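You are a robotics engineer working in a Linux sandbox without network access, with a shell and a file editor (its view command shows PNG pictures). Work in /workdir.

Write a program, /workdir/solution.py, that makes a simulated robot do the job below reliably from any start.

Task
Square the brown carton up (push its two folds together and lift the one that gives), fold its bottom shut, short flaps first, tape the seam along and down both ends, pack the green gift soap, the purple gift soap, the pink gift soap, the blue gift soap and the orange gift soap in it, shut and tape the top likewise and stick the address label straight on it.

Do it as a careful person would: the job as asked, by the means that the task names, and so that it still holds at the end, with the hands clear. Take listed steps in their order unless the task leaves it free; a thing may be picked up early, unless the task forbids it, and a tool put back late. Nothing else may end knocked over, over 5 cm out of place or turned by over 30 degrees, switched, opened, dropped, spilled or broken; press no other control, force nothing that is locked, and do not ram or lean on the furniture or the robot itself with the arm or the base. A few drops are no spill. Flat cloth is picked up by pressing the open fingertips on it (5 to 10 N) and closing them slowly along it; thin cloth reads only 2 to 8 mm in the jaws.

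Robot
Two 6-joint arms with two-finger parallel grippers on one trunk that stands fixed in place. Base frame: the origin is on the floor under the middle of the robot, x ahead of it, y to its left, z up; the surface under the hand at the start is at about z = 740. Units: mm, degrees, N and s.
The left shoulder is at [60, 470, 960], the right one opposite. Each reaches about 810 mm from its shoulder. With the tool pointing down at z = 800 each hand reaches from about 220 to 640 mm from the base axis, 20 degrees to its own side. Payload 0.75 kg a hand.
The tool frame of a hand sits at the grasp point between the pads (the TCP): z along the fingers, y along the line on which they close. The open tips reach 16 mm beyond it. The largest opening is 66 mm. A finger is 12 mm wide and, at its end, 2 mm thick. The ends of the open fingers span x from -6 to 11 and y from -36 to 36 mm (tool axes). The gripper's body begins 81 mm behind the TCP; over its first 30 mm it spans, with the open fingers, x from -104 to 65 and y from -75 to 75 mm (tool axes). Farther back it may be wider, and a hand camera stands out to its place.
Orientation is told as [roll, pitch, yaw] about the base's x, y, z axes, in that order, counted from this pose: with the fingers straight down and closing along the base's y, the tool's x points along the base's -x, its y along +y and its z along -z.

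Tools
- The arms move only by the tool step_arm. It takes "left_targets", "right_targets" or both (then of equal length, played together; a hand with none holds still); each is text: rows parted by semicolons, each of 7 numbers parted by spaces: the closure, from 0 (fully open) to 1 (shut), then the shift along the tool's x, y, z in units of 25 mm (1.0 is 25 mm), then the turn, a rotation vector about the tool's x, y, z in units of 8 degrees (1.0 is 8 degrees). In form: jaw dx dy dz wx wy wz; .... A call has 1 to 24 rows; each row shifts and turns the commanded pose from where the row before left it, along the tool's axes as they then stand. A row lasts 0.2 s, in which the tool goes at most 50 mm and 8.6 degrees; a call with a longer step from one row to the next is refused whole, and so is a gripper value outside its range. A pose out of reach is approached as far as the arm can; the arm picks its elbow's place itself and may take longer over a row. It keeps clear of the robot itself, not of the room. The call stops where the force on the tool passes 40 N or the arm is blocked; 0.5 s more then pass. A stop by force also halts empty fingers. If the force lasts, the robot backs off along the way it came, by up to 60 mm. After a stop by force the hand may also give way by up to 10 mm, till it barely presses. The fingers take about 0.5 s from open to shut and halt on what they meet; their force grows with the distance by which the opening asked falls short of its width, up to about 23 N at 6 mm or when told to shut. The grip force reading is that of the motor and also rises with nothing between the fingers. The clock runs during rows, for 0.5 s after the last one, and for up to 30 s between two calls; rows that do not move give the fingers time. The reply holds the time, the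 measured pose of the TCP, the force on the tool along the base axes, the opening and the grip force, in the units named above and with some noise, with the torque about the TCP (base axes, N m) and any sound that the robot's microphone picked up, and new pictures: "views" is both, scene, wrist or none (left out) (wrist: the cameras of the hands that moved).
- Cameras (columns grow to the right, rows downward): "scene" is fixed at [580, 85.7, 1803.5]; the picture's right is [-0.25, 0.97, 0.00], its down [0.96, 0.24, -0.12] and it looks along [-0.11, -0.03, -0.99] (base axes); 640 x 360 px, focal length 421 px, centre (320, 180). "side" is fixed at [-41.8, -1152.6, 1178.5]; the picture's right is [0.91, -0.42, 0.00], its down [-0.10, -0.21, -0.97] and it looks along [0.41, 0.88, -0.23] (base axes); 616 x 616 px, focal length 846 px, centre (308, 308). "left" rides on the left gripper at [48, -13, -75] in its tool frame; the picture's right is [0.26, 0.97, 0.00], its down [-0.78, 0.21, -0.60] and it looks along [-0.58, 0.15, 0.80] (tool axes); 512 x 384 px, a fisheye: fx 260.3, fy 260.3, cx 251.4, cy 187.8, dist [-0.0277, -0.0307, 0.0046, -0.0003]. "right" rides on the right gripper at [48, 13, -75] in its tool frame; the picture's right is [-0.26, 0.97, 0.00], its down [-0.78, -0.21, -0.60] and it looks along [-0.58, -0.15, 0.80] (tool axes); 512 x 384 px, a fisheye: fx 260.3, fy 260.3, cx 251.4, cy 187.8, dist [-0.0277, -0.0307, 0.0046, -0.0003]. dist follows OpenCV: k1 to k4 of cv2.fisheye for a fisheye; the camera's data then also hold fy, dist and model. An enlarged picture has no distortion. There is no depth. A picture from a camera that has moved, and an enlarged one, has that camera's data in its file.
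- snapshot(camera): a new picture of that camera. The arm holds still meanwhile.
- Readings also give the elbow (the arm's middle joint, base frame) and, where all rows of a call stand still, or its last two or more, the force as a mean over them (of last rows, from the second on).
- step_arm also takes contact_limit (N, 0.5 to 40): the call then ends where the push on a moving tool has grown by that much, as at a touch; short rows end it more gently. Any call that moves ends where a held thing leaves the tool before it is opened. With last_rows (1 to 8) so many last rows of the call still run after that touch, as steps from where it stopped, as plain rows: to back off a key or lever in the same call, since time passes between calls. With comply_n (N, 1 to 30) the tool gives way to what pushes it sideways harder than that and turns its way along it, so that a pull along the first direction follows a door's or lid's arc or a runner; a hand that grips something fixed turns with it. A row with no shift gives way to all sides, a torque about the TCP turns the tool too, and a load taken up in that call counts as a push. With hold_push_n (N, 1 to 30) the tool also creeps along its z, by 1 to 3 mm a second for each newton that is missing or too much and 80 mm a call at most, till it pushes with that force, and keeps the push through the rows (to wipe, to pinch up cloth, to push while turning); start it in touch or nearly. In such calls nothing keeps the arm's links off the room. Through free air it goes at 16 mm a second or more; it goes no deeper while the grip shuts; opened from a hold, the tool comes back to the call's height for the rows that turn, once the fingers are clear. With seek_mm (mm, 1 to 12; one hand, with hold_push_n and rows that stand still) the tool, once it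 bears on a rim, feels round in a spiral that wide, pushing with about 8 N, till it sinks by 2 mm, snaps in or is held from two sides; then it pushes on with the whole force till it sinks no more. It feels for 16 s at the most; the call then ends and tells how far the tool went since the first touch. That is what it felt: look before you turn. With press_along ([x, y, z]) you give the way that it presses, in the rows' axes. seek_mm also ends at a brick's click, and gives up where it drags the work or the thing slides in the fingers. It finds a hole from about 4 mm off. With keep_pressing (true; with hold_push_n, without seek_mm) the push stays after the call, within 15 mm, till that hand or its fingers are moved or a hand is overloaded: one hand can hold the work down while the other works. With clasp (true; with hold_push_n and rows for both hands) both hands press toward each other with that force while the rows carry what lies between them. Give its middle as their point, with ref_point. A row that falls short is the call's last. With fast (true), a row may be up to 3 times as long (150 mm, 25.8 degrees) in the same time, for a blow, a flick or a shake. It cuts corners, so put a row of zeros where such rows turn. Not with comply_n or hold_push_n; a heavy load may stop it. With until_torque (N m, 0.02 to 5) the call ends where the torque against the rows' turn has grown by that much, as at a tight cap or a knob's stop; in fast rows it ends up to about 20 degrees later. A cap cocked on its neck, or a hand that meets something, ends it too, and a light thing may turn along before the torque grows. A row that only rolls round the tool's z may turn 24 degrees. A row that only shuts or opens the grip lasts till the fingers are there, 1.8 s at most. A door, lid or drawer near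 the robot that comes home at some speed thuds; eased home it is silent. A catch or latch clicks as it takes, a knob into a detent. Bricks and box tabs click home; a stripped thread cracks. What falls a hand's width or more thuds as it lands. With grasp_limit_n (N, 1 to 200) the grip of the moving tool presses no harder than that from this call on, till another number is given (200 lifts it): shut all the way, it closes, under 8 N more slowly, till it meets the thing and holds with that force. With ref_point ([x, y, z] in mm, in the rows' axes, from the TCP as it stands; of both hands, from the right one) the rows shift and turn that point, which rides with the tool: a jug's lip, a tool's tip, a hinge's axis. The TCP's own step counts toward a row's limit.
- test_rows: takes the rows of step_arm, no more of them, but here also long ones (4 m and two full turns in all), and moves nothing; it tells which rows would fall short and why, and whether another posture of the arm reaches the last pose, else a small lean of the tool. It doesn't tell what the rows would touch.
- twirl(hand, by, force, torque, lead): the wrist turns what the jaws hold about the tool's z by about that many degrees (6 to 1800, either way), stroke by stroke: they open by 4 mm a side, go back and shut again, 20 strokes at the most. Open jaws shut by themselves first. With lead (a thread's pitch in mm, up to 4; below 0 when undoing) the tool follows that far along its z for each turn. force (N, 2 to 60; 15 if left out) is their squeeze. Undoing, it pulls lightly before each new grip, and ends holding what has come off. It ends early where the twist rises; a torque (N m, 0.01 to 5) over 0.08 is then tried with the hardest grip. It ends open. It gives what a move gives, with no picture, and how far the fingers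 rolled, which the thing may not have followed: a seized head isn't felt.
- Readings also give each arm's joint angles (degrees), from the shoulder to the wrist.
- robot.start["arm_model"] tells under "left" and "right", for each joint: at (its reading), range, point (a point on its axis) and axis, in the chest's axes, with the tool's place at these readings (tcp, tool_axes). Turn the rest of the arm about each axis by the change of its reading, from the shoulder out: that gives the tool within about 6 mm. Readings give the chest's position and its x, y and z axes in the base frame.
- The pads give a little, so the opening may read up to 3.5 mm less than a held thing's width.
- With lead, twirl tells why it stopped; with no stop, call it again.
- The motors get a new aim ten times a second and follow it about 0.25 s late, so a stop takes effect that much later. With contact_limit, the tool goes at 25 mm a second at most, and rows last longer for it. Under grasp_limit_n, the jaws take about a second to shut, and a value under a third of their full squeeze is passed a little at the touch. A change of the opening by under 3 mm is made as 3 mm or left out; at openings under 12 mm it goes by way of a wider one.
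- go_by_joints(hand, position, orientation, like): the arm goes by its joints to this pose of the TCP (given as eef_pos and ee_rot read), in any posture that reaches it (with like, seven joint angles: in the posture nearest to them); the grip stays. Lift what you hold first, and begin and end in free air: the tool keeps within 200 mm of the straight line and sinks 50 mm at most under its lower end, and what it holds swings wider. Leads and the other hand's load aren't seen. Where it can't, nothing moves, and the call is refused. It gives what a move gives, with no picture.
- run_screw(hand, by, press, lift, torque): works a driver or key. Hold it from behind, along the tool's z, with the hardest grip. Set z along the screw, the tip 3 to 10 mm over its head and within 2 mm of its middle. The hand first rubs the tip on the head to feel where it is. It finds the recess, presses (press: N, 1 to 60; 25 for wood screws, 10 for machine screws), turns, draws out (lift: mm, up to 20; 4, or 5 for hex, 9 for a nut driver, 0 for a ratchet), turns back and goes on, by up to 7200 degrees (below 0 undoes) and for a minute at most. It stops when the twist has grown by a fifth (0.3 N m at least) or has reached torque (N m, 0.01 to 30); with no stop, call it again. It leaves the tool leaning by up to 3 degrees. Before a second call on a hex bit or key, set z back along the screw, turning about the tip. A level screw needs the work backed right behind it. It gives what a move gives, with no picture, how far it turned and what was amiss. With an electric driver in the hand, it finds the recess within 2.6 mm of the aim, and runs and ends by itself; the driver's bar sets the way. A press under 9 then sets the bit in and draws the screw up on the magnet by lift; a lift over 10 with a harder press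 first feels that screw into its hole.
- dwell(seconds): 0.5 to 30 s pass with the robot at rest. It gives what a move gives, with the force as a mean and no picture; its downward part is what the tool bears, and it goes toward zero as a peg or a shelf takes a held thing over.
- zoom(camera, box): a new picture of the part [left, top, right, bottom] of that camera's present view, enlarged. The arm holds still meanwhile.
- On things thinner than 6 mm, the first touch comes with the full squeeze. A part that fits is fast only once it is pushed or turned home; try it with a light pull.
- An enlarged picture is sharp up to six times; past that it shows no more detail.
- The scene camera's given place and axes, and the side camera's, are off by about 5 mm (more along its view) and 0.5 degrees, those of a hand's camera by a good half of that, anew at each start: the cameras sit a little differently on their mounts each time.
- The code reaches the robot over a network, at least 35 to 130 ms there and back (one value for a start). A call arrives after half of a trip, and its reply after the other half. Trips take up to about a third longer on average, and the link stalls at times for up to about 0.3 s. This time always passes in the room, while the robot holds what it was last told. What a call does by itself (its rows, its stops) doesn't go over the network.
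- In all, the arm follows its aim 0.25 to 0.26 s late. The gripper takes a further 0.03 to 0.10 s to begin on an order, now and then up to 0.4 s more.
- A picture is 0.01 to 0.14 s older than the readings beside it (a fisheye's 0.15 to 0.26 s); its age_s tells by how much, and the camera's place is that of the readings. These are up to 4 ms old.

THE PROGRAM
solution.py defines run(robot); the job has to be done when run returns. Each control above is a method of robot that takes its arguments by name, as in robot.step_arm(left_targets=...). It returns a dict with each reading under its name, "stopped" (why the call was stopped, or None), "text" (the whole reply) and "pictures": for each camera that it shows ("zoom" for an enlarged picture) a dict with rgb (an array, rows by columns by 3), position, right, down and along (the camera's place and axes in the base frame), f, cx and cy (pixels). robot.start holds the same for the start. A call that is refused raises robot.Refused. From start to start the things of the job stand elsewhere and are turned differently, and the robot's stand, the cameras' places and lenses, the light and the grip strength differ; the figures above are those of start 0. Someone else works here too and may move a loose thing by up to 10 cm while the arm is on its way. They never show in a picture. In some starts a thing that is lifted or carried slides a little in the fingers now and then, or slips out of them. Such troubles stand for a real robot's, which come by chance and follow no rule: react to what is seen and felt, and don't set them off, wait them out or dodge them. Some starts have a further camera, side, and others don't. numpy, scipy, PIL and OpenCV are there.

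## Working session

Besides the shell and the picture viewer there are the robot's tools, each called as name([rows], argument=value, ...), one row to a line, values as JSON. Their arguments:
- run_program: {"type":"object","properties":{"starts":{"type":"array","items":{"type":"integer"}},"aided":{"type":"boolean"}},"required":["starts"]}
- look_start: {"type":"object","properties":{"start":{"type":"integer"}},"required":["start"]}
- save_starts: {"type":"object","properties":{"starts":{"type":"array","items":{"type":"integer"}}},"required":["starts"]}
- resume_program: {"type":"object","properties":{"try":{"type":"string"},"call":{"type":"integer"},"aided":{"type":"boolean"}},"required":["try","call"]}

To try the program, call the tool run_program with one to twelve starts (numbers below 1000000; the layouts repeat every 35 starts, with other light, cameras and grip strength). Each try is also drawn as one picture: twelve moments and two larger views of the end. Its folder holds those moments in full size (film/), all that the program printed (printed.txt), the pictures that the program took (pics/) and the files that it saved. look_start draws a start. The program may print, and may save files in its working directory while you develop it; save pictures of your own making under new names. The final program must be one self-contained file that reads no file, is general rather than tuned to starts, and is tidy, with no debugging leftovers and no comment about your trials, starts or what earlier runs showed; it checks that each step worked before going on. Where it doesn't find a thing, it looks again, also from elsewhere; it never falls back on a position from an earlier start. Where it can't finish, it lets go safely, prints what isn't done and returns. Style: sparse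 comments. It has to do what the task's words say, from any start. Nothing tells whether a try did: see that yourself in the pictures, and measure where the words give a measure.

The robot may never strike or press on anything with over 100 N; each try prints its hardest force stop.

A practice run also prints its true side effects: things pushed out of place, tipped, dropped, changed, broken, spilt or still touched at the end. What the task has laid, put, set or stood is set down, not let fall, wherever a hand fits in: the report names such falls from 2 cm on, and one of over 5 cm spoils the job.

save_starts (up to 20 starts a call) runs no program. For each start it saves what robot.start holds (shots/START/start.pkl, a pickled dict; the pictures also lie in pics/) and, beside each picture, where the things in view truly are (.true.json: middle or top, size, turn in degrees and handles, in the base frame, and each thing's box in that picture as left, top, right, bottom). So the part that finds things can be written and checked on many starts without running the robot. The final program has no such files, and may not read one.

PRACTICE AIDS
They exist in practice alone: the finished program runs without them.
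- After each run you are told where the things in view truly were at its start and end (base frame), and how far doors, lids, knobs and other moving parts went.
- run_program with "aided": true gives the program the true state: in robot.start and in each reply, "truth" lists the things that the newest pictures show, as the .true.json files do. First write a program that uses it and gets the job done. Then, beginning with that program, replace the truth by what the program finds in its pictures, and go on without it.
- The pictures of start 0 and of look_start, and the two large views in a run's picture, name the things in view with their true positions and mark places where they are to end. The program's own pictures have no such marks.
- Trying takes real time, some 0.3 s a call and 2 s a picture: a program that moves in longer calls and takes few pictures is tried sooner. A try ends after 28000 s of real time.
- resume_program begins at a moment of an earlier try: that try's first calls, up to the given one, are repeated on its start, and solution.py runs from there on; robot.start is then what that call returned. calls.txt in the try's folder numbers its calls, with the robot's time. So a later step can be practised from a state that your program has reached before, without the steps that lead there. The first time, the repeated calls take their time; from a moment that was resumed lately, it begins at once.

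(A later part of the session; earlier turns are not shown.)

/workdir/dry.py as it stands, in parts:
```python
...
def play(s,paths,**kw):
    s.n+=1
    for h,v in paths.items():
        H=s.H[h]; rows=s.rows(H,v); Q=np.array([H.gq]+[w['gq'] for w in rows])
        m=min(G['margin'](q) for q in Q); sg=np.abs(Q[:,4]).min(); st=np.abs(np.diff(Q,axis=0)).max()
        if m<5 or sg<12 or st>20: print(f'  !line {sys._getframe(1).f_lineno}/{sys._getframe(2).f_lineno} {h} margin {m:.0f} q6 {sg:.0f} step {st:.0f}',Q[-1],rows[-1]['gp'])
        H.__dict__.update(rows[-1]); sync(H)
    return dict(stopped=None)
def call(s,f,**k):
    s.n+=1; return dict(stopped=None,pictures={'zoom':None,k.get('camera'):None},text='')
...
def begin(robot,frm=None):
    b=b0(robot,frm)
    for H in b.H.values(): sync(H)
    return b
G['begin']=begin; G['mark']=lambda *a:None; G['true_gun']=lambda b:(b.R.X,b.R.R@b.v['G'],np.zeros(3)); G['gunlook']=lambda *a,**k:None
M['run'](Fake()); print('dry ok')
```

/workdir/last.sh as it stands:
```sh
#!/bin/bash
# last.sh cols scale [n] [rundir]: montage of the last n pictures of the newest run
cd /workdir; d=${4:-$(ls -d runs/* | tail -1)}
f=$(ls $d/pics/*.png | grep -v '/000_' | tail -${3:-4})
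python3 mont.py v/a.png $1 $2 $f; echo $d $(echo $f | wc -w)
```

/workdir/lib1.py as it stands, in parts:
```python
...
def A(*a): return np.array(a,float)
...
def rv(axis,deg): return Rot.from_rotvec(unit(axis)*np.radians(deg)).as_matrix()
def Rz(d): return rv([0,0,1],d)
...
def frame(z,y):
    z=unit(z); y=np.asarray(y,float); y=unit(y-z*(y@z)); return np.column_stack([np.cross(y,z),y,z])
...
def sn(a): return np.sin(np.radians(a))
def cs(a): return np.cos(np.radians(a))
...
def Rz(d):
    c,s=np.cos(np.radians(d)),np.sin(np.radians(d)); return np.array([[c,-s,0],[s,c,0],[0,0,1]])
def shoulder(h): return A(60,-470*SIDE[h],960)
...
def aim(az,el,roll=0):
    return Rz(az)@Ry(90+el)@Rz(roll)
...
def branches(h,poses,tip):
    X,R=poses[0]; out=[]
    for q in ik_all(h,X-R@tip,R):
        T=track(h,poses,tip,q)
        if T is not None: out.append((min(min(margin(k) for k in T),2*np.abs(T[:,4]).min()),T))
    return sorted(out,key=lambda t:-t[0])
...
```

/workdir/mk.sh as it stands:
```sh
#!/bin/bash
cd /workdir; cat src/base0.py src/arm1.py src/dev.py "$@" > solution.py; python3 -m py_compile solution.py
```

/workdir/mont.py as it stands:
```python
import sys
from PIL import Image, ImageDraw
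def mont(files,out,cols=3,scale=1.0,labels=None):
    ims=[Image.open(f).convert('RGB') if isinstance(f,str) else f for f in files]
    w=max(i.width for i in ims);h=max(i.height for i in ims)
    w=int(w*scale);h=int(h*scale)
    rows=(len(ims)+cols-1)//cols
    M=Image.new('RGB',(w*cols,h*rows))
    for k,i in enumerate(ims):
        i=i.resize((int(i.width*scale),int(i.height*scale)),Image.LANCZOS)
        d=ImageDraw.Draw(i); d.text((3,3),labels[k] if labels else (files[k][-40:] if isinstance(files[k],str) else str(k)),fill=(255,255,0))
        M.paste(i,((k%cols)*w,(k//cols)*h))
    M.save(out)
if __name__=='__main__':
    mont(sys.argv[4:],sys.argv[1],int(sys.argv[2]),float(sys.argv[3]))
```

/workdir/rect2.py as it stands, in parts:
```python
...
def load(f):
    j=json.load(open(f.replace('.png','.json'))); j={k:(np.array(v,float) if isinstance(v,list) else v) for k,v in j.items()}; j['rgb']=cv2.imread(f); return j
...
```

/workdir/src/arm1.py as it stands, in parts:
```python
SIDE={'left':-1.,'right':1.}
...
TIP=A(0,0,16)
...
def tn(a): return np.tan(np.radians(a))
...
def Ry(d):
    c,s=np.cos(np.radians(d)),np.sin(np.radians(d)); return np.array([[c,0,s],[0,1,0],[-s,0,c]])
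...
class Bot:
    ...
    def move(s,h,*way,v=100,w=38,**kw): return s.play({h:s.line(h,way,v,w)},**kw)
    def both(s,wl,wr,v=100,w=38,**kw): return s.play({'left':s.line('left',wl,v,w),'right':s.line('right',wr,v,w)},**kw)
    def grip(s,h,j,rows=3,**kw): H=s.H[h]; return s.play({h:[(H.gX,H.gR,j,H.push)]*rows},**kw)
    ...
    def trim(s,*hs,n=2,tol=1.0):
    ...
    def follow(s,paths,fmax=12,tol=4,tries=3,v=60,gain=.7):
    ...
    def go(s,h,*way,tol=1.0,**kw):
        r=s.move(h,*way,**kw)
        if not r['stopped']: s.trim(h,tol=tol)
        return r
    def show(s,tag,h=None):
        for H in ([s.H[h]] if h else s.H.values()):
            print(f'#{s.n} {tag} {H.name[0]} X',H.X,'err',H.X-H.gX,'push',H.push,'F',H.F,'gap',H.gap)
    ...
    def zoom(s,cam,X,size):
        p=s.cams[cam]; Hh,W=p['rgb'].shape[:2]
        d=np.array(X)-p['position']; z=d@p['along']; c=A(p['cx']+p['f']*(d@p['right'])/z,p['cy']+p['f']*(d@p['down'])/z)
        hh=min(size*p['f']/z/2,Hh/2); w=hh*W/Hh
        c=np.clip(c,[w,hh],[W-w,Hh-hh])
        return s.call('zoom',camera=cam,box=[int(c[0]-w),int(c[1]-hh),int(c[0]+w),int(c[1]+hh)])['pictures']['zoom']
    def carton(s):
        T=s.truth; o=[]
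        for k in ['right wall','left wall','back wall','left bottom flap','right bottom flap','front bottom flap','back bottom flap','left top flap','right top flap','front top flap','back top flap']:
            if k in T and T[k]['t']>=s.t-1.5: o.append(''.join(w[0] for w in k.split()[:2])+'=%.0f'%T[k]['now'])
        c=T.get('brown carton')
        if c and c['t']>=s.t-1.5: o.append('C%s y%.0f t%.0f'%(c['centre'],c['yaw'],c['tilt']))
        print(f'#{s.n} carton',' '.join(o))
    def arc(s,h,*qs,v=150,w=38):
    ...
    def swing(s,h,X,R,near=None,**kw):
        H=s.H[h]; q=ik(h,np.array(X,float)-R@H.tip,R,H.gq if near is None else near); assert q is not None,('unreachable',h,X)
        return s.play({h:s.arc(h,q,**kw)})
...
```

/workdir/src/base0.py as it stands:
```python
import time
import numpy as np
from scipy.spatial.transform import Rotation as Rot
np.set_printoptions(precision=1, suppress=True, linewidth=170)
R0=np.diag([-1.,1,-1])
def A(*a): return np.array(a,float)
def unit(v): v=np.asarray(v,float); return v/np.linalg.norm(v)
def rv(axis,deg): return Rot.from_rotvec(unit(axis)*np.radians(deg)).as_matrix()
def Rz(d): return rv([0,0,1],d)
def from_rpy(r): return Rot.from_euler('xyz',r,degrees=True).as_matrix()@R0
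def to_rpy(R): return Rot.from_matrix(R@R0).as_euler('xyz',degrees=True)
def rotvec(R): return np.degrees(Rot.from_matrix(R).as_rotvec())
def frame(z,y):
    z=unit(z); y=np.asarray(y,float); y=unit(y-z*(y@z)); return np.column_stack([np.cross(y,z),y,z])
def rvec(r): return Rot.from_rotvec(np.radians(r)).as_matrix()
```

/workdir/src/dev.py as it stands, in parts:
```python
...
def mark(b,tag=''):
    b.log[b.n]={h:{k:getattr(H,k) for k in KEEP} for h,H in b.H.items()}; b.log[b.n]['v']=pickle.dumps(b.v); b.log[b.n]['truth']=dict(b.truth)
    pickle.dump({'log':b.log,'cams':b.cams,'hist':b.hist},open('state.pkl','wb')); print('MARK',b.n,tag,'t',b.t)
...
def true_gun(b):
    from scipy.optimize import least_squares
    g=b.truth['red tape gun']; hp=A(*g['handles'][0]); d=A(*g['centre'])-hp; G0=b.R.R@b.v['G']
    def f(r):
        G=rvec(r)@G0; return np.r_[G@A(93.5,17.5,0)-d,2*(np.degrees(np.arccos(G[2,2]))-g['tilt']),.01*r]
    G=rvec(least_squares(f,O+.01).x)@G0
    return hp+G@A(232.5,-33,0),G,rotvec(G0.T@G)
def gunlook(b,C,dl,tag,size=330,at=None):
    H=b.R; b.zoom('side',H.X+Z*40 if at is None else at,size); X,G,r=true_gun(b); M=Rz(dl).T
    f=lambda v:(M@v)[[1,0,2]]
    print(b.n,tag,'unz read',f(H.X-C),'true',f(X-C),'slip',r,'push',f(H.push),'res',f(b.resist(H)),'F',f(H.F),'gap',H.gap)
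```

View /workdir/v/a.png

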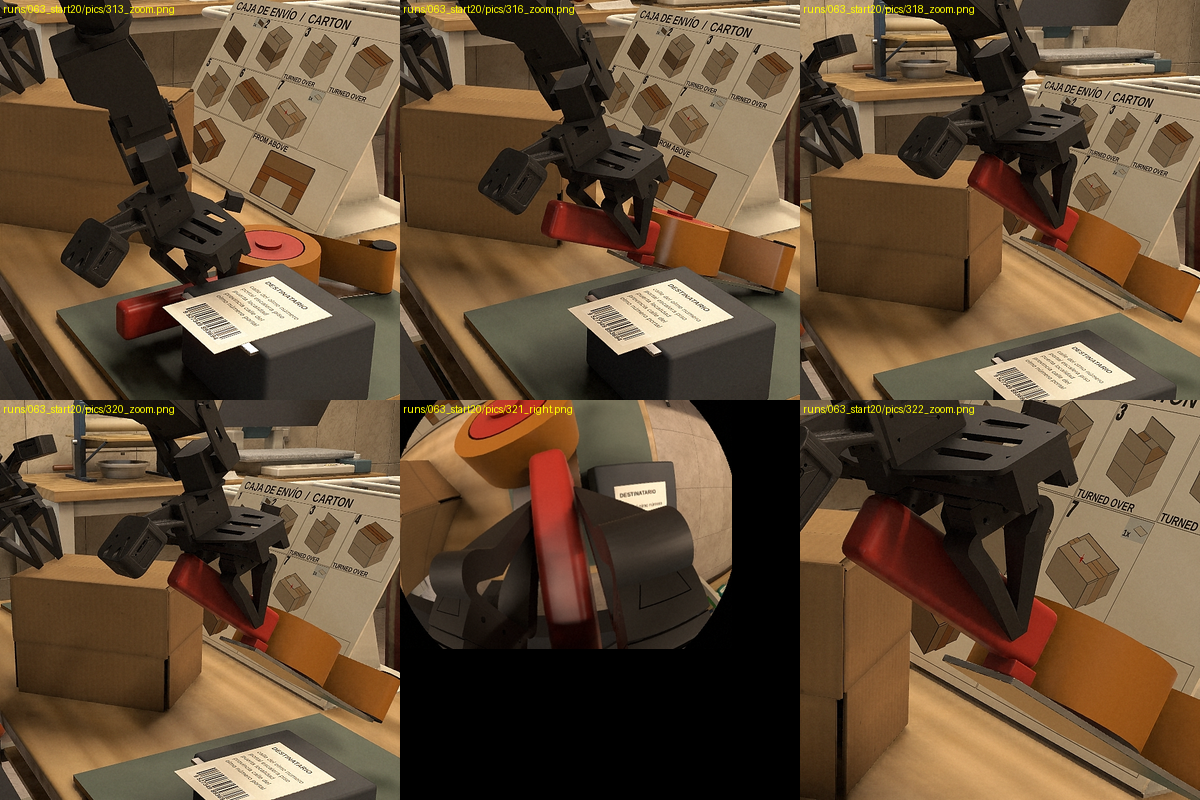

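```bash
cd /workdir
cat > t5.py <<'E'
from lib1 import *
def gunR(azd,th,ck=0):
    d=Rz(azd)@A(1,0,0)
    gx=-Z*cs(th)-d*sn(th); gy=-d*cs(th)+Z*sn(th)
    return rv(d,ck)@np.column_stack([gx,gy,np.cross(gx,gy)])
def stroke(top,t0,t1):
    P=[(-126,top-z,t0) for z in (45,20,0)]+[(-113-13*cs(a),top+13*sn(a),t0+a*.3) for a in np.linspace(0,90,9)[1:]]
    P+=[(a,top+13,np.interp(a,[-113,113],[t0+27,t1-27])) for a in np.linspace(-113,113,12)[1:]]
    P+=[(113+13*sn(a),top+13*cs(a),t1-27+a*.3) for a in np.linspace(0,90,9)[1:]]+[(126,top-z,t1) for z in (20,45)]+[(126,top-45,t) for t in (40,30)]
    return P
Gt=np.column_stack([A(sn(35),0,cs(35)),A(0,-1,0),np.cross(A(sn(35),0,cs(35)),A(0,-1,0))]); tip=A(118,30,162)
for t0,t1,ck in ((-45,55,0),(-45,55,-6),(-40,50,-6),(-40,50,-10)):
    print(t0,t1,ck)
    for dl in (35,45,55,65):
        o=[]
        for C in (A(340,-60,0),A(360,0,0),A(400,25,0),A(431,-5,0)):
            u=Rz(dl)@A(0,1,0)
            for top in (909,835):
                poses=[(C+u*a+Z*z,gunR(dl+90,th,ck)@Gt.T) for a,z,th in stroke(top,t0,t1)]
                D=[np.linalg.norm(X-R@tip-199.7*R[:,2]-shoulder('right')) for X,R in poses]
                br=branches('right',poses,tip); o.append('%3.0f/%3.0f,%3.0f,%3.0f'%(br[0][0] if br else -99,max(D[:11]),max(D[11:22]),max(D[22:])))
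        print('  ',dl,' '.join(o))
print(gunR(135,0,-6))
E
python3 t5.py
```

```text
-45 55 0
   35 -99/470,633,705 -99/436,602,690 -99/505,688,762 -99/465,659,748 -99/543,715,786 -99/506,688,773 -99/555,694,759 -99/529,665,744
   45 -99/524,594,651 -99/502,560,635 -99/551,647,707 -99/530,617,691 -99/593,673,728 -99/574,644,713 -99/616,651,699 -99/598,621,683
   55  21/585,554,594  18/566,518,575 -99/615,606,647 -99/597,573,630 -99/658,630,666 -99/641,599,649 -99/680,623,635 -99/664,590,618
   65 -99/643,568,532 -99/626,531,512 -99/677,608,583 -99/660,574,564 -99/721,649,600 -99/706,617,582 -99/741,659,568 -99/726,628,549
-45 55 -6
   35 -99/437,608,690 -99/413,577,676 -99/469,662,747 -99/437,634,734 -99/507,688,770 -99/480,661,757 -99/525,665,741 -99/505,637,728
   45 -99/502,566,634 -99/482,532,619 -99/528,619,689 -99/508,588,675 -99/569,643,709 -99/552,614,696 -99/593,620,679 -99/576,590,665
   55  26/565,523,574  21/547,487,557 -99/594,574,627 -99/577,541,611 -99/637,597,645 -99/621,566,629 -99/660,589,613 -99/644,556,597
   65 -99/625,537,511 -99/609,500,492 -99/658,576,561 -99/642,542,543 -99/702,617,577 -99/687,585,560 -99/723,628,545 -99/709,597,527
-40 50 -6
   35 -99/437,592,677 -99/406,559,660 -99/473,646,734 -99/432,616,718 -99/511,672,757 -99/475,643,742 -99/522,651,729 -99/499,621,713
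   45 -99/496,553,623   7/472,517,604 -99/523,605,677 -99/500,573,660 -99/564,631,699 -99/543,600,682 -99/587,609,669 -99/566,577,652
   55  31/556,514,565  27/535,475,544 -99/586,565,617  11/566,530,598 -99/629,590,636 -99/610,556,618 -99/650,583,606 -99/632,548,587
   65 -99/614,528,505  13/595,489,481 -99/647,567,555 -99/629,531,533 -99/691,608,572 -99/674,574,551 -99/711,618,541 -99/695,585,519
-40 50 -10
   35 -99/417,575,667 -99/390,542,650 -99/448,628,723 -99/414,598,708 -99/486,654,745 -99/457,625,731 -99/504,631,717 -99/482,602,702
   45 -99/480,533,611  12/457,498,593 -99/506,585,665 -99/483,553,648 -99/547,610,685 -99/527,579,669 -99/570,588,655 -99/551,556,638
   55  33/542,492,551  28/521,454,531  14/571,543,603  15/551,508,585 -99/613,567,621   7/595,533,604 -99/636,559,590 -99/618,524,572
   65  16/602,506,489  16/583,468,467 -99/634,545,539 -99/616,509,518 -99/677,585,555 -99/661,552,535 -99/698,596,523 -99/682,564,502
[[ 0.1  0.7 -0.7]
 [ 0.1 -0.7 -0.7]
 [-1.   0.  -0.1]]
```

```bash
cd /workdir && for r in 039 040 041 042 043; do echo "== $r"; sed -n '/^def run/,$p' runs/${r}_start20/solution.py | cut -c1-220; grep MARK runs/${r}_start20/printed.txt; done
```

```text
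== 039
def run(robot):
    b=begin(robot,('035_start20',146)); H=b.R
    C=A(470,65,740)
    def look(tag):
        b.zoom('side',C+[-50,-20,130],560); b.carton(); b.show(tag,'right')
    b.move('left',(b.L.gX+[-30,0,25],None,None,[0,0,0])); b.move('left',(A(300,330,950),))
    b.move('right',(H.gX+[-20,-40,130],),(A(330,-230,1000),)); look('away')
    H.tip=A(0,0,0)
    R=aim(20,0,-90); P0=A(408,55,896); P1=A(345,-40,972); d=R[:,2]
    poses=[(P0+(P1-P0)*t+[0,0,50*np.sin(np.pi*t)],Ry(90*t)@R) for t in np.linspace(0,1,13)]
    m,T=branches('right',[(P0-d*60,R)]+poses,H.tip)[0]; print(m,T[0],T[-1])
    S=A(340,-100,1000)
    b.jump('right',S,R,ik('right',S,R,T[0])); b.grip('right',.3); look('jumped')
    b.go('right',(P0-d*70+[0,0,80],),(P0-d*70,)); look('before'); mark(b); b.go('right',(P0,),v=60); look('at')
    b.grip('right',1,rows=5); H.load=.09; look('shut'); mark(b)
    if H.gap<1: return
    b.move('right',(P0+[-15,0,25],)); look('lift')
    b.move('right',*poses[2:7]); look('half')
    b.move('right',*poses[7:]); look('up'); mark(b)
    b.move('right',(P1+[0,0,-14],),v=20); look('down'); mark(b)
MARK 157  t 200.2
MARK 163  t 206.1
MARK 169  t 211.4
MARK 171  t 212.9
== 040
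def run(robot):
    b=begin(robot,('039_start20',163)); H=b.R
    C=A(420,0,740)
    def look(tag):
        b.zoom('side',C+[0,0,150],520); b.carton()
    R=aim(20,0,-90); P0=A(408,55,896); P1=A(478,-45,975)
    def pose(t):
        f=np.radians(90*t); P=P0+(P1-P0)*t; P[2]=max(765+218*np.sin(f)+157*np.cos(f),P[2]); return (P,Ry(90*t)@R)
    poses=[pose(t) for t in np.linspace(0,1,13)]
    b.move('right',(P0+[0,0,30],)); b.move('right',*poses[1:7]); look('half')
    b.move('right',*poses[7:]); look('up'); mark(b)
    b.move('right',(P1+[0,0,-10],),v=20); b.show('down','right'); b.grip('right',.4); H.load=0; b.move('right',(H.gX+[-20,-20,60],)); look('down')
    b.move('right',(A(330,-250,1050),)); b.zoom('scene',C+[0,0,150],400); b.carton(); print(b.truth['brown carton inside'])
    mark(b)
MARK 168  t 211.9
== 041
def run(robot):
    b=begin(robot,('040_start20',174))
    C=A(404,-28,740); u=Rz(4)@A(0,1,0); Z=A(0,0,1)
    def look(tag):
        b.zoom('side',C+[0,0,190],400); b.zoom('scene',C+[0,0,190],300); b.carton()
    def pose(h,a,roll,l=45,off=3):
        s=-SIDE[h]; r=np.radians(a); inw=-s*u
        X=C+s*u*110+Z*163+l*(inw*np.sin(r)+Z*np.cos(r))+off*(-inw*np.cos(r)+Z*np.sin(r))
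        return X,aim(4-90*s,np.interp(a,[0,60,135],[55,60,72]),roll)
    ro={}
    for h in SIDE:
        opt=[[pose(h,a,r) for a in range(0,136,15)] for r in (90,-90)]
        ro[h]=(90,-90)[prepare(b,h,opt,C+A(0,-220*SIDE[h],300))]; b.grip(h,1)
    b.both(*[[(pose(h,0,0,off=30)[0],)] for h in SIDE]); b.trim('left','right'); look(0); mark(b)
    b.both(*[[pose(h,0,ro[h])] for h in SIDE],v=40)
    a0=0
    for a1 in (30,60,90,20,130,50):
        b.both(*[[pose(h,a,ro[h]) for a in np.linspace(a0,a1,7)[1:]] for h in SIDE],v=50); a0=a1
        b.show(a1); look(a1); mark(b)
MARK 183  t 230.2
MARK 187  t 233.6
MARK 190  t 235.7
MARK 193  t 237.7
MARK 196  t 239.7
MARK 199  t 242.9
MARK 202  t 246.2
== 042
def run(robot):
    b=begin(robot,('041_start20',202))
    C=A(402,-27,740); yaw=6; u=Rz(yaw)@A(0,1,0); Z=A(0,0,1)
    def look(tag):
        b.zoom('scene',C+[0,0,190],300); b.carton()
    def pose(h,a,l=45,off=3):
        s=-SIDE[h]; r=np.radians(a); inw=-s*u
        X=C+s*u*110+Z*163+l*(inw*np.sin(r)+Z*np.cos(r))+off*(-inw*np.cos(r)+Z*np.sin(r))
        return X,aim(yaw-90*s,np.interp(a,[0,60,135,160],[55,60,76,86]),90*SIDE[h])
    def sweep(a0,a1,l=45):
        b.both(*[[pose(h,a,l) for a in np.linspace(a0,a1,7)[1:]] for h in SIDE],v=60)
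    sweep(50,130); look(0); b.call('dwell',seconds=10); b.show('held'); sweep(130,50); look(0); b.call('dwell',seconds=10); look(0)
    sweep(50,130); b.call('dwell',seconds=30); look(0); sweep(130,50); look(0)
    sweep(50,150,38); b.show('held'); look(0);  b.zoom('side',C+[0,0,190],400); sweep(150,50,38); look(0); mark(b)
    sweep(50,165,36); b.show('held'); look(0);  b.zoom('side',C+[0,0,190],400); sweep(165,50,36); look(0); mark(b)
    b.zoom('side',C+[0,0,190],400)
MARK 219  t 310.0
MARK 224  t 316.4
== 043
def run(robot):
    b=begin(robot,('039_start20',163)); H=b.R
    C=A(425,-20,740)
    def look(tag):
        b.zoom('side',C+[0,0,190],450); b.zoom('scene',C+[0,0,190],300); b.carton()
    R=aim(20,0,-90); P0=A(408,55,896); P1=A(478,-45,990)
    def pose(t):
        f=np.radians(90*t); P=P0+(P1-P0)*t; P[2]=max(765+218*np.sin(f)+157*np.cos(f),P[2]); return (P,Ry(90*t)@R)
    poses=[pose(t) for t in np.linspace(0,1,13)]
    b.move('right',(P0+[0,0,30],)); b.move('right',*poses[1:])
    C0=A(404,-28,740); R1=poses[-1][1]
    turn=[(C0+(C-C0)*t+Rz(-134*t)@(P1-C0),Rz(-134*t)@R1) for t in np.linspace(0,1,13)]
    print(track('right',turn,H.tip,H.gq)[::3])
    b.move('right',*turn[1:]); b.trim('right'); look(0)
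    b.move('right',(H.gX+[0,0,-20],),v=20); b.show('down','right'); b.grip('right',.4); H.load=0; b.move('right',(H.gX-H.gR[:,2]*70,)); 
    b.swing('right',A(400,-250,1030),aim(20,70)); look(0)
    print(b.truth.get('inside')); mark(b)
MARK 175  t 224.6
```

```bash
cd /workdir
cat > src/st.py <<'E'
class Box:
    def __init__(s,x,y,dl,top):
        s.C=A(x,y,0); s.dl=dl; s.top=top; s.n=Rz(dl)@A(1,0,0); s.u=Rz(dl)@A(0,1,0)
    def at(s,a,b,z): return s.C+s.u*a+s.n*b+Z*(s.top+z)
def reach(b,h,poses,**kw):
    "goes by the joints to the first pose, in the posture that serves all of them best"
    H=b.H[h]; m,T=max(branches(h,poses,H.tip),key=lambda t:min(t[0],25)-np.abs(t[1][0]-H.gq).max()/50)
    if m<8: print('margin',h,m,T[0])
    return b.play({h:b.arc(h,T[0],**kw)})
def see_box(b,top):
    b.zoom('scene',A(400,-30,top),420); t=b.truth['brown carton']; i=b.truth['inside']
    if i['t']<b.t-1.5: b.zoom('side',A(400,-30,850),500); t=b.truth['brown carton']; i=b.truth['inside']
    dl=(t['yaw']-90+b.truth['right wall']['now']/2-45)%180
    w=A(*t['centre']); n=Rz(dl)@A(1,0,0); C=w-n*76.5*np.sign(n@(w-A(*i['centre']))); b.carton(); print('box',C,dl)
    return Box(C[0],C[1],dl,top)
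def short_flaps(b,B):
    def pose(h,a,off=3):
        s=-SIDE[h]; inw=-s*B.u; l=np.interp(a,[40,100,150],[52,44,40])
        ln,lo=(15,np.interp(a,[0,80,150],[3,8,0])) if h=='right' else (10,np.interp(a,[0,90,150],[25,20,2]))
        return B.at(s*111,20,-6)+l*(inw*sn(a)+Z*cs(a))+off*(-inw*cs(a)+Z*sn(a)),frame(-Z+tn(ln)*B.n+tn(lo)*inw,B.u)
    for h in SIDE:
        H=b.H[h]; H.tip=TIP; H.jaw=1; X,R=pose(h,0,30)
        reach(b,h,[(X-B.n*70*(h=='right')+Z*45-B.u*20*SIDE[h],R)]+[pose(h,a) for a in (0,60,150)]); b.go(h,(X,))
    b.follow({h:[pose(h,a) for a in np.linspace(0,150,11)] for h in SIDE},tol=5)
    b.call('dwell',seconds=6)
    b.both(*[[pose(h,a)+(None,O) for a in (140,120,100,80,60)] for h in SIDE])
    b.both([(b.L.gX+Z*80+B.u*40,)],[(b.R.gX+Z*75-B.u*15-B.n*20,aim(B.dl,62))])
def long_flaps(b,B):
    def pose(h,a,off=3):
        s=-SIDE[h]; inw=-s*B.n; l=np.interp(a,[30,85],[58,48])
        return B.at(20,s*77,-2)+l*(inw*sn(a)+Z*cs(a))+off*(-inw*cs(a)+Z*sn(a)),aim(B.dl+(30 if h=='right' else 225),38)
    for h in SIDE:
        X,R=pose(h,0,25); reach(b,h,[(X+Z*70-SIDE[h]*(B.n+B.u)*20,R),(X,R),pose(h,85)]); b.go(h,(X,))
    b.follow({h:[pose(h,a) for a in np.linspace(-5,85,9)[1:]] for h in SIDE},tol=5)
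    b.call('dwell',seconds=5)
    b.both(*[[pose(h,a)+(None,O) for a in (80,60,40)] for h in SIDE])
    b.both([(b.L.gX+Z*50+B.u*30,)],[(b.R.gX+Z*40-B.n*60-B.u*60,)])
def hold(b,B):
    R=aim(B.dl-90,48); reach(b,'left',[(B.at(92,0,90),R),(B.at(92,0,0),R)])
    b.go('left',(B.at(92,0,70),R,0)); b.follow({'left':[(B.at(92,0,z),R) for z in (45,30,15,5)]},tries=2)
    b.move('left',(B.at(92,0,0),None,None,A(0,0,-16))); b.show('hold','left')
GUN=np.column_stack([A(sn(35),0,cs(35)),A(0,-1,0),A(cs(35),0,-sn(35))]); ROLLER=A(118,28,162)
def take_gun(b,hp,yaw):
    H=b.R; H.tip=O; G=Rz(yaw); R=aim(yaw,68,180); P=hp+G@A(40,0,3); H.jaw=.3
    reach(b,'right',[(P+Z*200,aim(yaw,80))]); reach(b,'right',[(P+Z*130,R),(P,R)])
    b.go('right',(P+Z*50,)); b.go('right',(P,),v=40)
    b.grip('right',1,rows=8,grasp_limit_n=9); H.load=.4
    b.move('right',(P+G@A(10,0,70),),(P+G@A(20,0,180),),v=50); b.grip('right',1,rows=5,grasp_limit_n=200)
    H.tip=ROLLER; b.v['G']=GUN
def gun_pose(B,a,z,th,ck=0,c=0): return B.at(a,c,z),gunR(B.dl+90,th)@Ry(-ck)@GUN.T
E
cat > src/e2.py <<'E'
def run(robot):
    b=begin(robot,('039_start20',163)); H=b.R
    C=A(392,-85,740)
    R=aim(20,0,-90); P0=A(408,55,896); P1=A(478,-45,990)
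    def pose(t):
        f=np.radians(90*t); P=P0+(P1-P0)*t; P[2]=max(765+218*np.sin(f)+157*np.cos(f),P[2]); return (P,Ry(90*t)@R)
    poses=[pose(t) for t in np.linspace(0,1,13)]
    b.move('right',(P0+[0,0,30],)); b.move('right',*poses[1:])
    C0=A(404,-28,740); R1=poses[-1][1]
    turn=[(C0+(C-C0)*t+Rz(-126*t)@(P1-C0),Rz(-126*t)@R1) for t in np.linspace(0,1,13)]
    b.move('right',*turn[1:]); b.trim('right')
    b.move('right',(H.gX+[0,0,-20],),v=20); b.grip('right',.4); H.load=0; b.move('right',(H.gX-H.gR[:,2]*70,)); 
    b.swing('right',A(400,-280,1030),aim(20,70))
    B=see_box(b,909); mark(b)
    short_flaps(b,B); B=see_box(b,909); mark(b)
    long_flaps(b,B); B=see_box(b,909); mark(b)
    hold(b,B); B=see_box(b,909); b.v['B']=(*B.C[:2],B.dl,B.top); mark(b)
    take_gun(b,A(364,-334,778),1); mark(b)
    S=[gun_pose(B,-160,60,-20),gun_pose(B,-126,-45,-45),gun_pose(B,0,13,0),gun_pose(B,126,-45,55)]
    m,T=branches('right',S,H.tip)[0]; print(m,T)
    way=b.arc('right',A(10,0,90,0,60,-60),T[0]); print(np.array([np.r_[w[0],w[0]-w[1]@H.tip] for w in way[::5]]))
    b.play({'right':way}); b.trim('right'); gunlook(b,B.C+Z*B.top,B.dl,'upright',500); mark(b)
E
sed -i 's|src/dev.py "\$@"|src/dev.py src/st.py "$@"|' mk.sh
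sed -i "s|G\['true_gun'\]=|G['see_box']=lambda b,top:G['Box'](*eval(os.environ.get('BOX','392,-85,57')),top); G['true_gun']=|" dry.py
./mk.sh src/e2.py; python3 dry.py 2>&1 | tail -40; rm -f v/a.png
```

```text
  !line 279/303 left margin 42 q6 1 step 5 [  38.8   14.    89.3 -132.7  -42.7  114.7] [ 422.3   51.4 1044.9]
  !line 279/309 left margin 41 q6 0 step 7 [ 72.6  18.9  83.6 -34.8  48.3  56.4] [ 305.9  -29.1 1010.9]
Traceback (most recent call last):
  File "/workdir/dry.py", line 28, in <module>
    M['run'](Fake()); print('dry ok')
    ~~~~~~~~^^^^^^^^
  File "/workdir/solution.py", line 340, in run
    m,T=branches('right',S,H.tip)[0]; print(m,T)
        ~~~~~~~~~~~~~~~~~~~~~~~~~^^^
IndexError: list index out of range
```

```bash
cd /workdir && sed -i 's|@Ry(-ck)@|@Ry(ck)@|; s|-np.abs(t\[1\]\[0\]-H.gq).max()/50)|-np.abs(t[1][0]-H.gq).max()/50+4*(t[1][0][4]>0))|' src/st.py
sed -i 's|    S=\[gun_pose.*|    S=[gun_pose(B,-160,60,-20,8),gun_pose(B,-126,-45,-40,8),gun_pose(B,0,13,0,8),gun_pose(B,126,-45,52,8)]|' src/e2.py
./mk.sh src/e2.py; python3 dry.py 2>&1 | tail -40; rm -f v/a.png
```

```text
23.21787112957844 [[  9.6  39.3  25.2  42.2  92.6 -28.5]
 [  5.1  45.8  47.2  56.   85.4 -39.6]
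 [ 41.3  -0.6  89.4  13.9  50.2 -20.7]
 [ 99.3  25.5  85.3 -66.8  74.4  43.8]]
[[ 598.3 -374.   861.5  430.9 -335.2  968.3]
 [ 594.3 -443.   883.7  463.  -349.4 1005.9]
 [ 566.3 -479.   894.4  490.6 -368.  1045.7]
 [ 536.9 -475.5  905.1  512.9 -390.1 1087.1]
 [ 556.2 -287.6  925.6  580.7 -301.2 1126. ]]
dry ok
```

```bash
cd /workdir && sed -i 's|P+G@A(20,0,180)|P+G@A(20,0,220)|' src/st.py; ./mk.sh src/e2.py; python3 dry.py 2>&1 | tail -1
```

```text
dry ok
```

resume_program(try="039_start20", call=163, aided=true)

```text
start 20: the program crashed; ended at 226 s after 10 calls; force stops 1, the hardest at 45 N; side effects: none; picture: runs/064_start20/film.png
truly, at the start (base frame, mm): brown carton middle [478.0, 74.0, 742.0], turned -85.0 degrees; green gift soap middle [615.0, 306.0, 764.0], turned 100.0 degrees; brown carton inside top [438.0, 70.0, 818.0], turned -85.0 degrees; purple gift soap middle [602.0, 415.0, 764.0], turned 93.0 degrees; pink gift soap middle [531.0, 296.0, 764.0], turned 95.0 degrees; blue gift soap middle [517.0, 405.0, 764.0], turned 102.0 degrees; orange gift soap middle [440.0, 340.0, 764.0], turned 99.0 degrees; address label middle [372.0, -438.0, 824.0], turned -89.0 degrees; brown carton back bottom flap middle [408.0, -83.0, 751.0], turned to 0.0 degrees (shut 90.0, open 0.0); brown carton right bottom flap middle [415.0, -118.0, 744.0], turned to -0.0 degrees (shut 90.0, open 0.0); brown carton front bottom flap middle [394.0, 66.0, 742.0], turned to 0.0 degrees (shut 90.0, open 0.0); brown carton back wall middle [491.0, -76.0, 751.0], turned to 178.0 degrees (shut 90.0, open 0.0); brown carton left bottom flap middle [395.0, 101.0, 748.0], turned to 0.0 degrees (shut 90.0, open 0.0); brown carton right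 wall middle [495.0, -111.0, 744.0], turned to 2.0 degrees (shut 90.0, open 0.0); soap board middle [524.0, 351.0, 744.0], turned 97.0 degrees; brown carton left wall middle [474.0, 109.0, 748.0], turned to 2.0 degrees (shut 90.0, open 0.0)
truly, at the end (base frame, mm): brown carton middle [444.0, -22.0, 861.0], turned 148.0 degrees; green gift soap middle [615.0, 306.0, 764.0], turned 100.0 degrees; brown carton inside top [402.0, -87.0, 901.0], turned 148.0 degrees; purple gift soap middle [602.0, 415.0, 764.0], turned 93.0 degrees; pink gift soap middle [531.0, 296.0, 764.0], turned 95.0 degrees; blue gift soap middle [517.0, 405.0, 764.0], turned 102.0 degrees; orange gift soap middle [440.0, 340.0, 764.0], turned 99.0 degrees; address label middle [372.0, -438.0, 824.0], turned -89.0 degrees; brown carton back bottom flap middle [350.0, -144.0, 945.0], turned to 0.2 degrees (shut 90.0, open 0.0); brown carton left bottom flap middle [491.0, -143.0, 941.0], turned to 0.4 degrees (shut 90.0, open 0.0); brown carton back wall middle [350.0, -144.0, 861.0], turned to 95.5 degrees (shut 90.0, open 0.0); brown carton left wall middle [491.0, -143.0, 861.0], turned to 84.5 degrees (shut 90.0, open 0.0); red tape gun middle [457.0, -314.0, 778.0], turned 1.0 degrees; brown carton front bottom flap middle [443.0, -23.0, 945.0], turned to 0.6 degrees (shut 90.0, open 0.0); brown carton right bottom flap middle [303.0, -24.0, 941.0], turned to 1.4 degrees (shut 90.0, open 0.0); label feeder middle [398.0, -438.0, 786.0], turned -89.0 degrees
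truly, parts that move: brown carton back bottom flap turns from 90 (shut) to 0 (open) degrees: 0 at the start, -1.9 to 7.4 on the way, 0.2 at the end; brown carton right bottom flap turns from 90 (shut) to 0 (open) degrees: -0 at the start, -1.6 to 3.5 on the way, 1.4 at the end; brown carton front bottom flap turns from 90 (shut) to 0 (open) degrees: 0 at the start, -0.8 to 0.6 on the way, 0.6 at the end; brown carton back wall turns from 90 (shut) to 0 (open) degrees: 178 at the start, 45 to 178 on the way, 95.5 at the end; brown carton left bottom flap turns from 90 (shut) to 0 (open) degrees: 0 at the start, 0 to 0.4 on the way, 0.4 at the end; brown carton right wall turns from 90 (shut) to 0 (open) degrees: 2 at the start, 2 to 135 on the way, 84.5 at the end; brown carton left wall turns from 90 (shut) to 0 (open) degrees: 2 at the start, 2 to 135 on the way, 84.5 at the end; brown carton back top flap turns from 90 (shut) to 0 (open) degrees: 0 at the start, 0 to 0.3 on the way, 0.3 at the end
Traceback (most recent call last):
  File "solution.py", line 334, in run
    B=see_box(b,909); mark(b)
  File "solution.py", line 284, in see_box
    w=A(*t['centre']); n=Rz(dl)@A(1,0,0); C=w-n*76.5*np.sign(n@(w-A(*i['centre']))); b.carton(); print('box',C,dl)
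                                                                     ~^^^^^^^^^^
KeyError: 'centre'
```

```bash
cd /workdir && ./last.sh 3 0.65 6
```

```text
runs/064_start20 2
```

View /workdir/v/a.png

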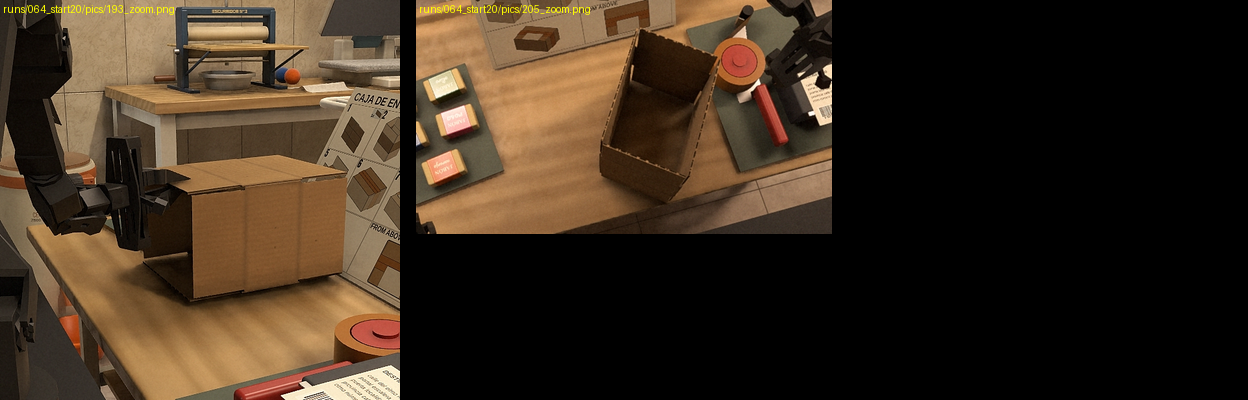

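```bash
cd /workdir && sed -i "s|A(\*i\['centre'\])|A(*i['top'])|" src/st.py; ./mk.sh src/e2.py; python3 -c "
import pickle
S=pickle.load(open('runs/063_start20/state.pkl','rb')); print(S['log'][277]['truth']['inside'])"; rm -f v/a.png
```

```text
{'name': 'brown carton inside', 'top': [429.0, -6.0, 901.0], 'size': [208.0, 138.0], 'yaw': 135.0, 't': 358.3}
```

resume_program(try="039_start20", call=163, aided=true)

```text
start 20: the program ran to its end; ended at 360 s after 107 calls; force stops 0; side effects: tape gun is still touched; parcel back bottom is still touched; parcel front bottom is still touched; picture: runs/065_start20/film.png
truly, at the start (base frame, mm): brown carton middle [478.0, 74.0, 742.0], turned -85.0 degrees; green gift soap middle [615.0, 306.0, 764.0], turned 100.0 degrees; brown carton inside top [438.0, 70.0, 818.0], turned -85.0 degrees; purple gift soap middle [602.0, 415.0, 764.0], turned 93.0 degrees; pink gift soap middle [531.0, 296.0, 764.0], turned 95.0 degrees; blue gift soap middle [517.0, 405.0, 764.0], turned 102.0 degrees; orange gift soap middle [440.0, 340.0, 764.0], turned 99.0 degrees; address label middle [372.0, -438.0, 824.0], turned -89.0 degrees; brown carton back bottom flap middle [408.0, -83.0, 751.0], turned to 0.0 degrees (shut 90.0, open 0.0); brown carton right bottom flap middle [415.0, -118.0, 744.0], turned to -0.0 degrees (shut 90.0, open 0.0); brown carton front bottom flap middle [394.0, 66.0, 742.0], turned to 0.0 degrees (shut 90.0, open 0.0); brown carton back wall middle [491.0, -76.0, 751.0], turned to 178.0 degrees (shut 90.0, open 0.0); brown carton left bottom flap middle [395.0, 101.0, 748.0], turned to 0.0 degrees (shut 90.0, open 0.0); brown carton right wall middle [495.0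, -111.0, 744.0], turned to 2.0 degrees (shut 90.0, open 0.0); soap board middle [524.0, 351.0, 744.0], turned 97.0 degrees; brown carton left wall middle [474.0, 109.0, 748.0], turned to 2.0 degrees (shut 90.0, open 0.0)
truly, at the end (base frame, mm): brown carton middle [442.0, -16.0, 862.0], turned 147.0 degrees; green gift soap middle [615.0, 306.0, 764.0], turned 100.0 degrees; brown carton inside top [399.0, -80.0, 901.0], turned 147.0 degrees; purple gift soap middle [602.0, 415.0, 764.0], turned 93.0 degrees; pink gift soap middle [531.0, 296.0, 764.0], turned 95.0 degrees; blue gift soap middle [517.0, 405.0, 764.0], turned 102.0 degrees; orange gift soap middle [440.0, 340.0, 764.0], turned 99.0 degrees; address label middle [371.0, -439.0, 824.0], turned -89.0 degrees; brown carton right bottom flap middle [336.0, -39.0, 903.0], turned to 90.0 degrees (shut 90.0, open 0.0); brown carton right wall middle [304.0, -17.0, 861.0], turned to 88.5 degrees (shut 90.0, open 0.0); red tape gun middle [601.0, -235.0, 1075.0], turned 118.0 degrees; brown carton front bottom flap middle [420.0, -48.0, 907.0], turned to 90.3 degrees (shut 90.0, open 0.0); brown carton back bottom flap middle [375.0, -110.0, 908.0], turned to 89.4 degrees (shut 90.0, open 0.0); brown carton right top flap middle [305.0, -17.0, 781.0], turned to -0.0 degrees (shut 90.0, open 0.0); brown carton back wall middle [354.0, -142.0, 862.0], turned to 91.5 degrees (shut 90.0, open 0.0); brown carton left bottom flap middle [460.0, -119.0, 901.0], turned to 94.3 degrees (shut 90.0, open 0.0)
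truly, parts that move: brown carton back bottom flap turns from 90 (shut) to 0 (open) degrees: 0 at the start, -4 to 90.3 on the way, 89.4 at the end; brown carton right bottom flap turns from 90 (shut) to 0 (open) degrees: -0 at the start, -0 to 143.6 on the way, 90 at the end; brown carton front bottom flap turns from 90 (shut) to 0 (open) degrees: 0 at the start, -5 to 90.3 on the way, 90.3 at the end; brown carton back wall turns from 90 (shut) to 0 (open) degrees: 178 at the start, 89.8 to 178 on the way, 91.5 at the end; brown carton left bottom flap turns from 90 (shut) to 0 (open) degrees: 0 at the start, 0 to 157.7 on the way, 94.3 at the end; brown carton right wall turns from 90 (shut) to 0 (open) degrees: 2 at the start, 2 to 90.2 on the way, 88.5 at the end; brown carton left wall turns from 90 (shut) to 0 (open) degrees: 2 at the start, 2 to 90.2 on the way, 88.5 at the end; brown carton back top flap turns from 90 (shut) to 0 (open) degrees: 0.1 at the start, -0.1 to 3.8 on the way, 2 at the end
#173 carton lw=84 bw=96 lb=0 rb=1 fb=1 bb=-1 bt=0 C[444.0, -26.0, 861.0] y148 t90
box [400.3 -88.8 861. ] 55.150000000000006
MARK 173  t 225.8
#208 carton rw=88 lw=88 bw=92 lb=94 rb=86 fb=-2 bb=-1 lt=0 C[438.0, -21.0, 861.0] y149 t90
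box [397.4 -85.8 861. ] 57.95
MARK 208  t 270.9
#241 carton rw=88 lw=88 bw=92 lb=94 rb=88 fb=50 bb=53 bt=2 C[441.0, -17.0, 861.0] y146 t90
box [397.4 -79.9 861. ] 55.25
MARK 241  t 311.5
#253 hold l X [321.9 -27.6 915.6] err [ 0.1 -0.2  6.6] push [  0.   0. -16.] F [ 3.7 -8.3 17.3] gap 65.2
#254 carton rw=88 lw=88 bw=92 lb=94 rb=90 fb=90 bb=89 rt=-0 C[441.0, -17.0, 862.0] y146 t90
box [397.4 -79.9 862. ] 55.25
MARK 254  t 324.6
MARK 266  t 352.9
25.756863601096747 [[  9.7  36.9  29.5  41.4  90.  -28.6]
 [  5.   44.2  50.1  56.2  83.3 -39.8]
 [ 42.    0.4  88.2  11.8  49.8 -17.4]
 [ 98.   28.5  80.2 -66.2  75.6  42.1]]
[[ 597.8 -374.8  899.4  430.5 -335.4 1006.4]
 [ 590.1 -446.2  909.6  462.3 -350.8 1034.1]
 [ 559.7 -480.1  906.9  491.6 -370.9 1063.1]
 [ 543.  -439.5  904.4  528.9 -373.  1095. ]
 [ 552.3 -255.6  933.3  585.3 -286.6 1130.5]]
270 upright unz read [-163.     2.4   56.4] true [-168.5   11.3   49.4] slip [-0.7  1.3  3.5] push [0. 0. 0.] res [ 0.5 -0.8 -0.1] F [-21.9  20.    7.4] gap 21.7
MARK 270  t 360.3
```

```bash
cd /workdir && ./last.sh 3 0.65 6
```

```text
runs/065_start20 6
```

View /workdir/v/a.png

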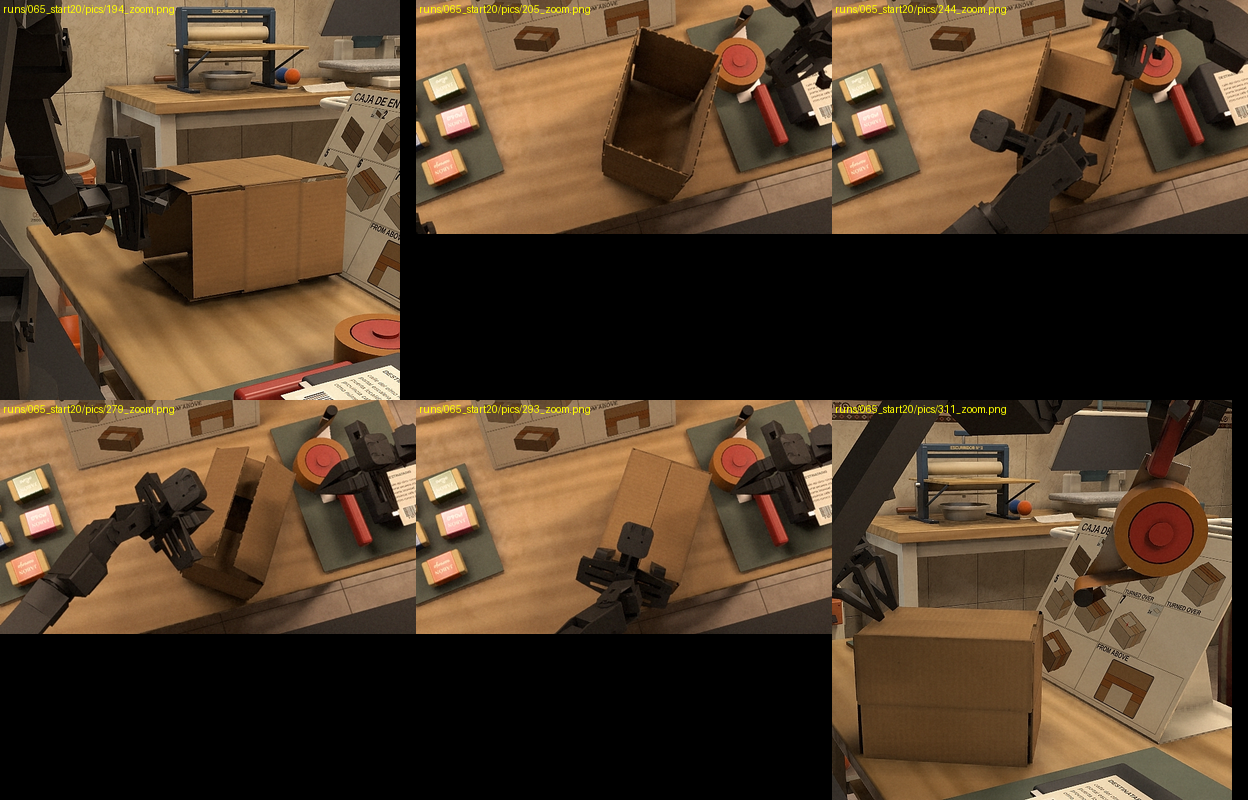

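```bash
cd /workdir
cat > src/e2.py <<'E'
def run(robot):
    b=begin(robot,('065_start20',270)); H=b.R; B=Box(*b.v['B']); u,n=B.u,B.n; ck=8
    d=np.zeros(3)
    def look(tag,size=260): gunlook(b,B.at(0,0,0),B.dl,tag,size); return true_gun(b)[0]-H.X
    def P(a,z,th,F=O): X,R=gun_pose(B,a,z,th,ck); return X-d,R,None,F
    b.go('right',P(-160,-40,-35)); d=look('near')
    b.go('right',P(-135,-40,-35)); b.move('right',P(-125,-40,-35,u*4),v=20); look('wall'); mark(b)
    b.move('right',P(-125,-15,-35,u*4),v=20); look('-15')
    b.move('right',P(-125,4,-35,u*4),P(-120,13,-32,u*2),P(-110,13,-30,-Z*5),v=20); look('edge')
    b.move('right',P(-50,12,-15,-Z*7),v=30); look('top')
    b.move('right',P(45,12,-5,-Z*7),v=30); look('top',400); b.zoom('scene',B.at(0,0,0),250); b.carton(); mark(b)
E
./mk.sh src/e2.py; python3 dry.py 2>&1 | tail -4; rm -f v/a.png
```

```text
dry ok
```

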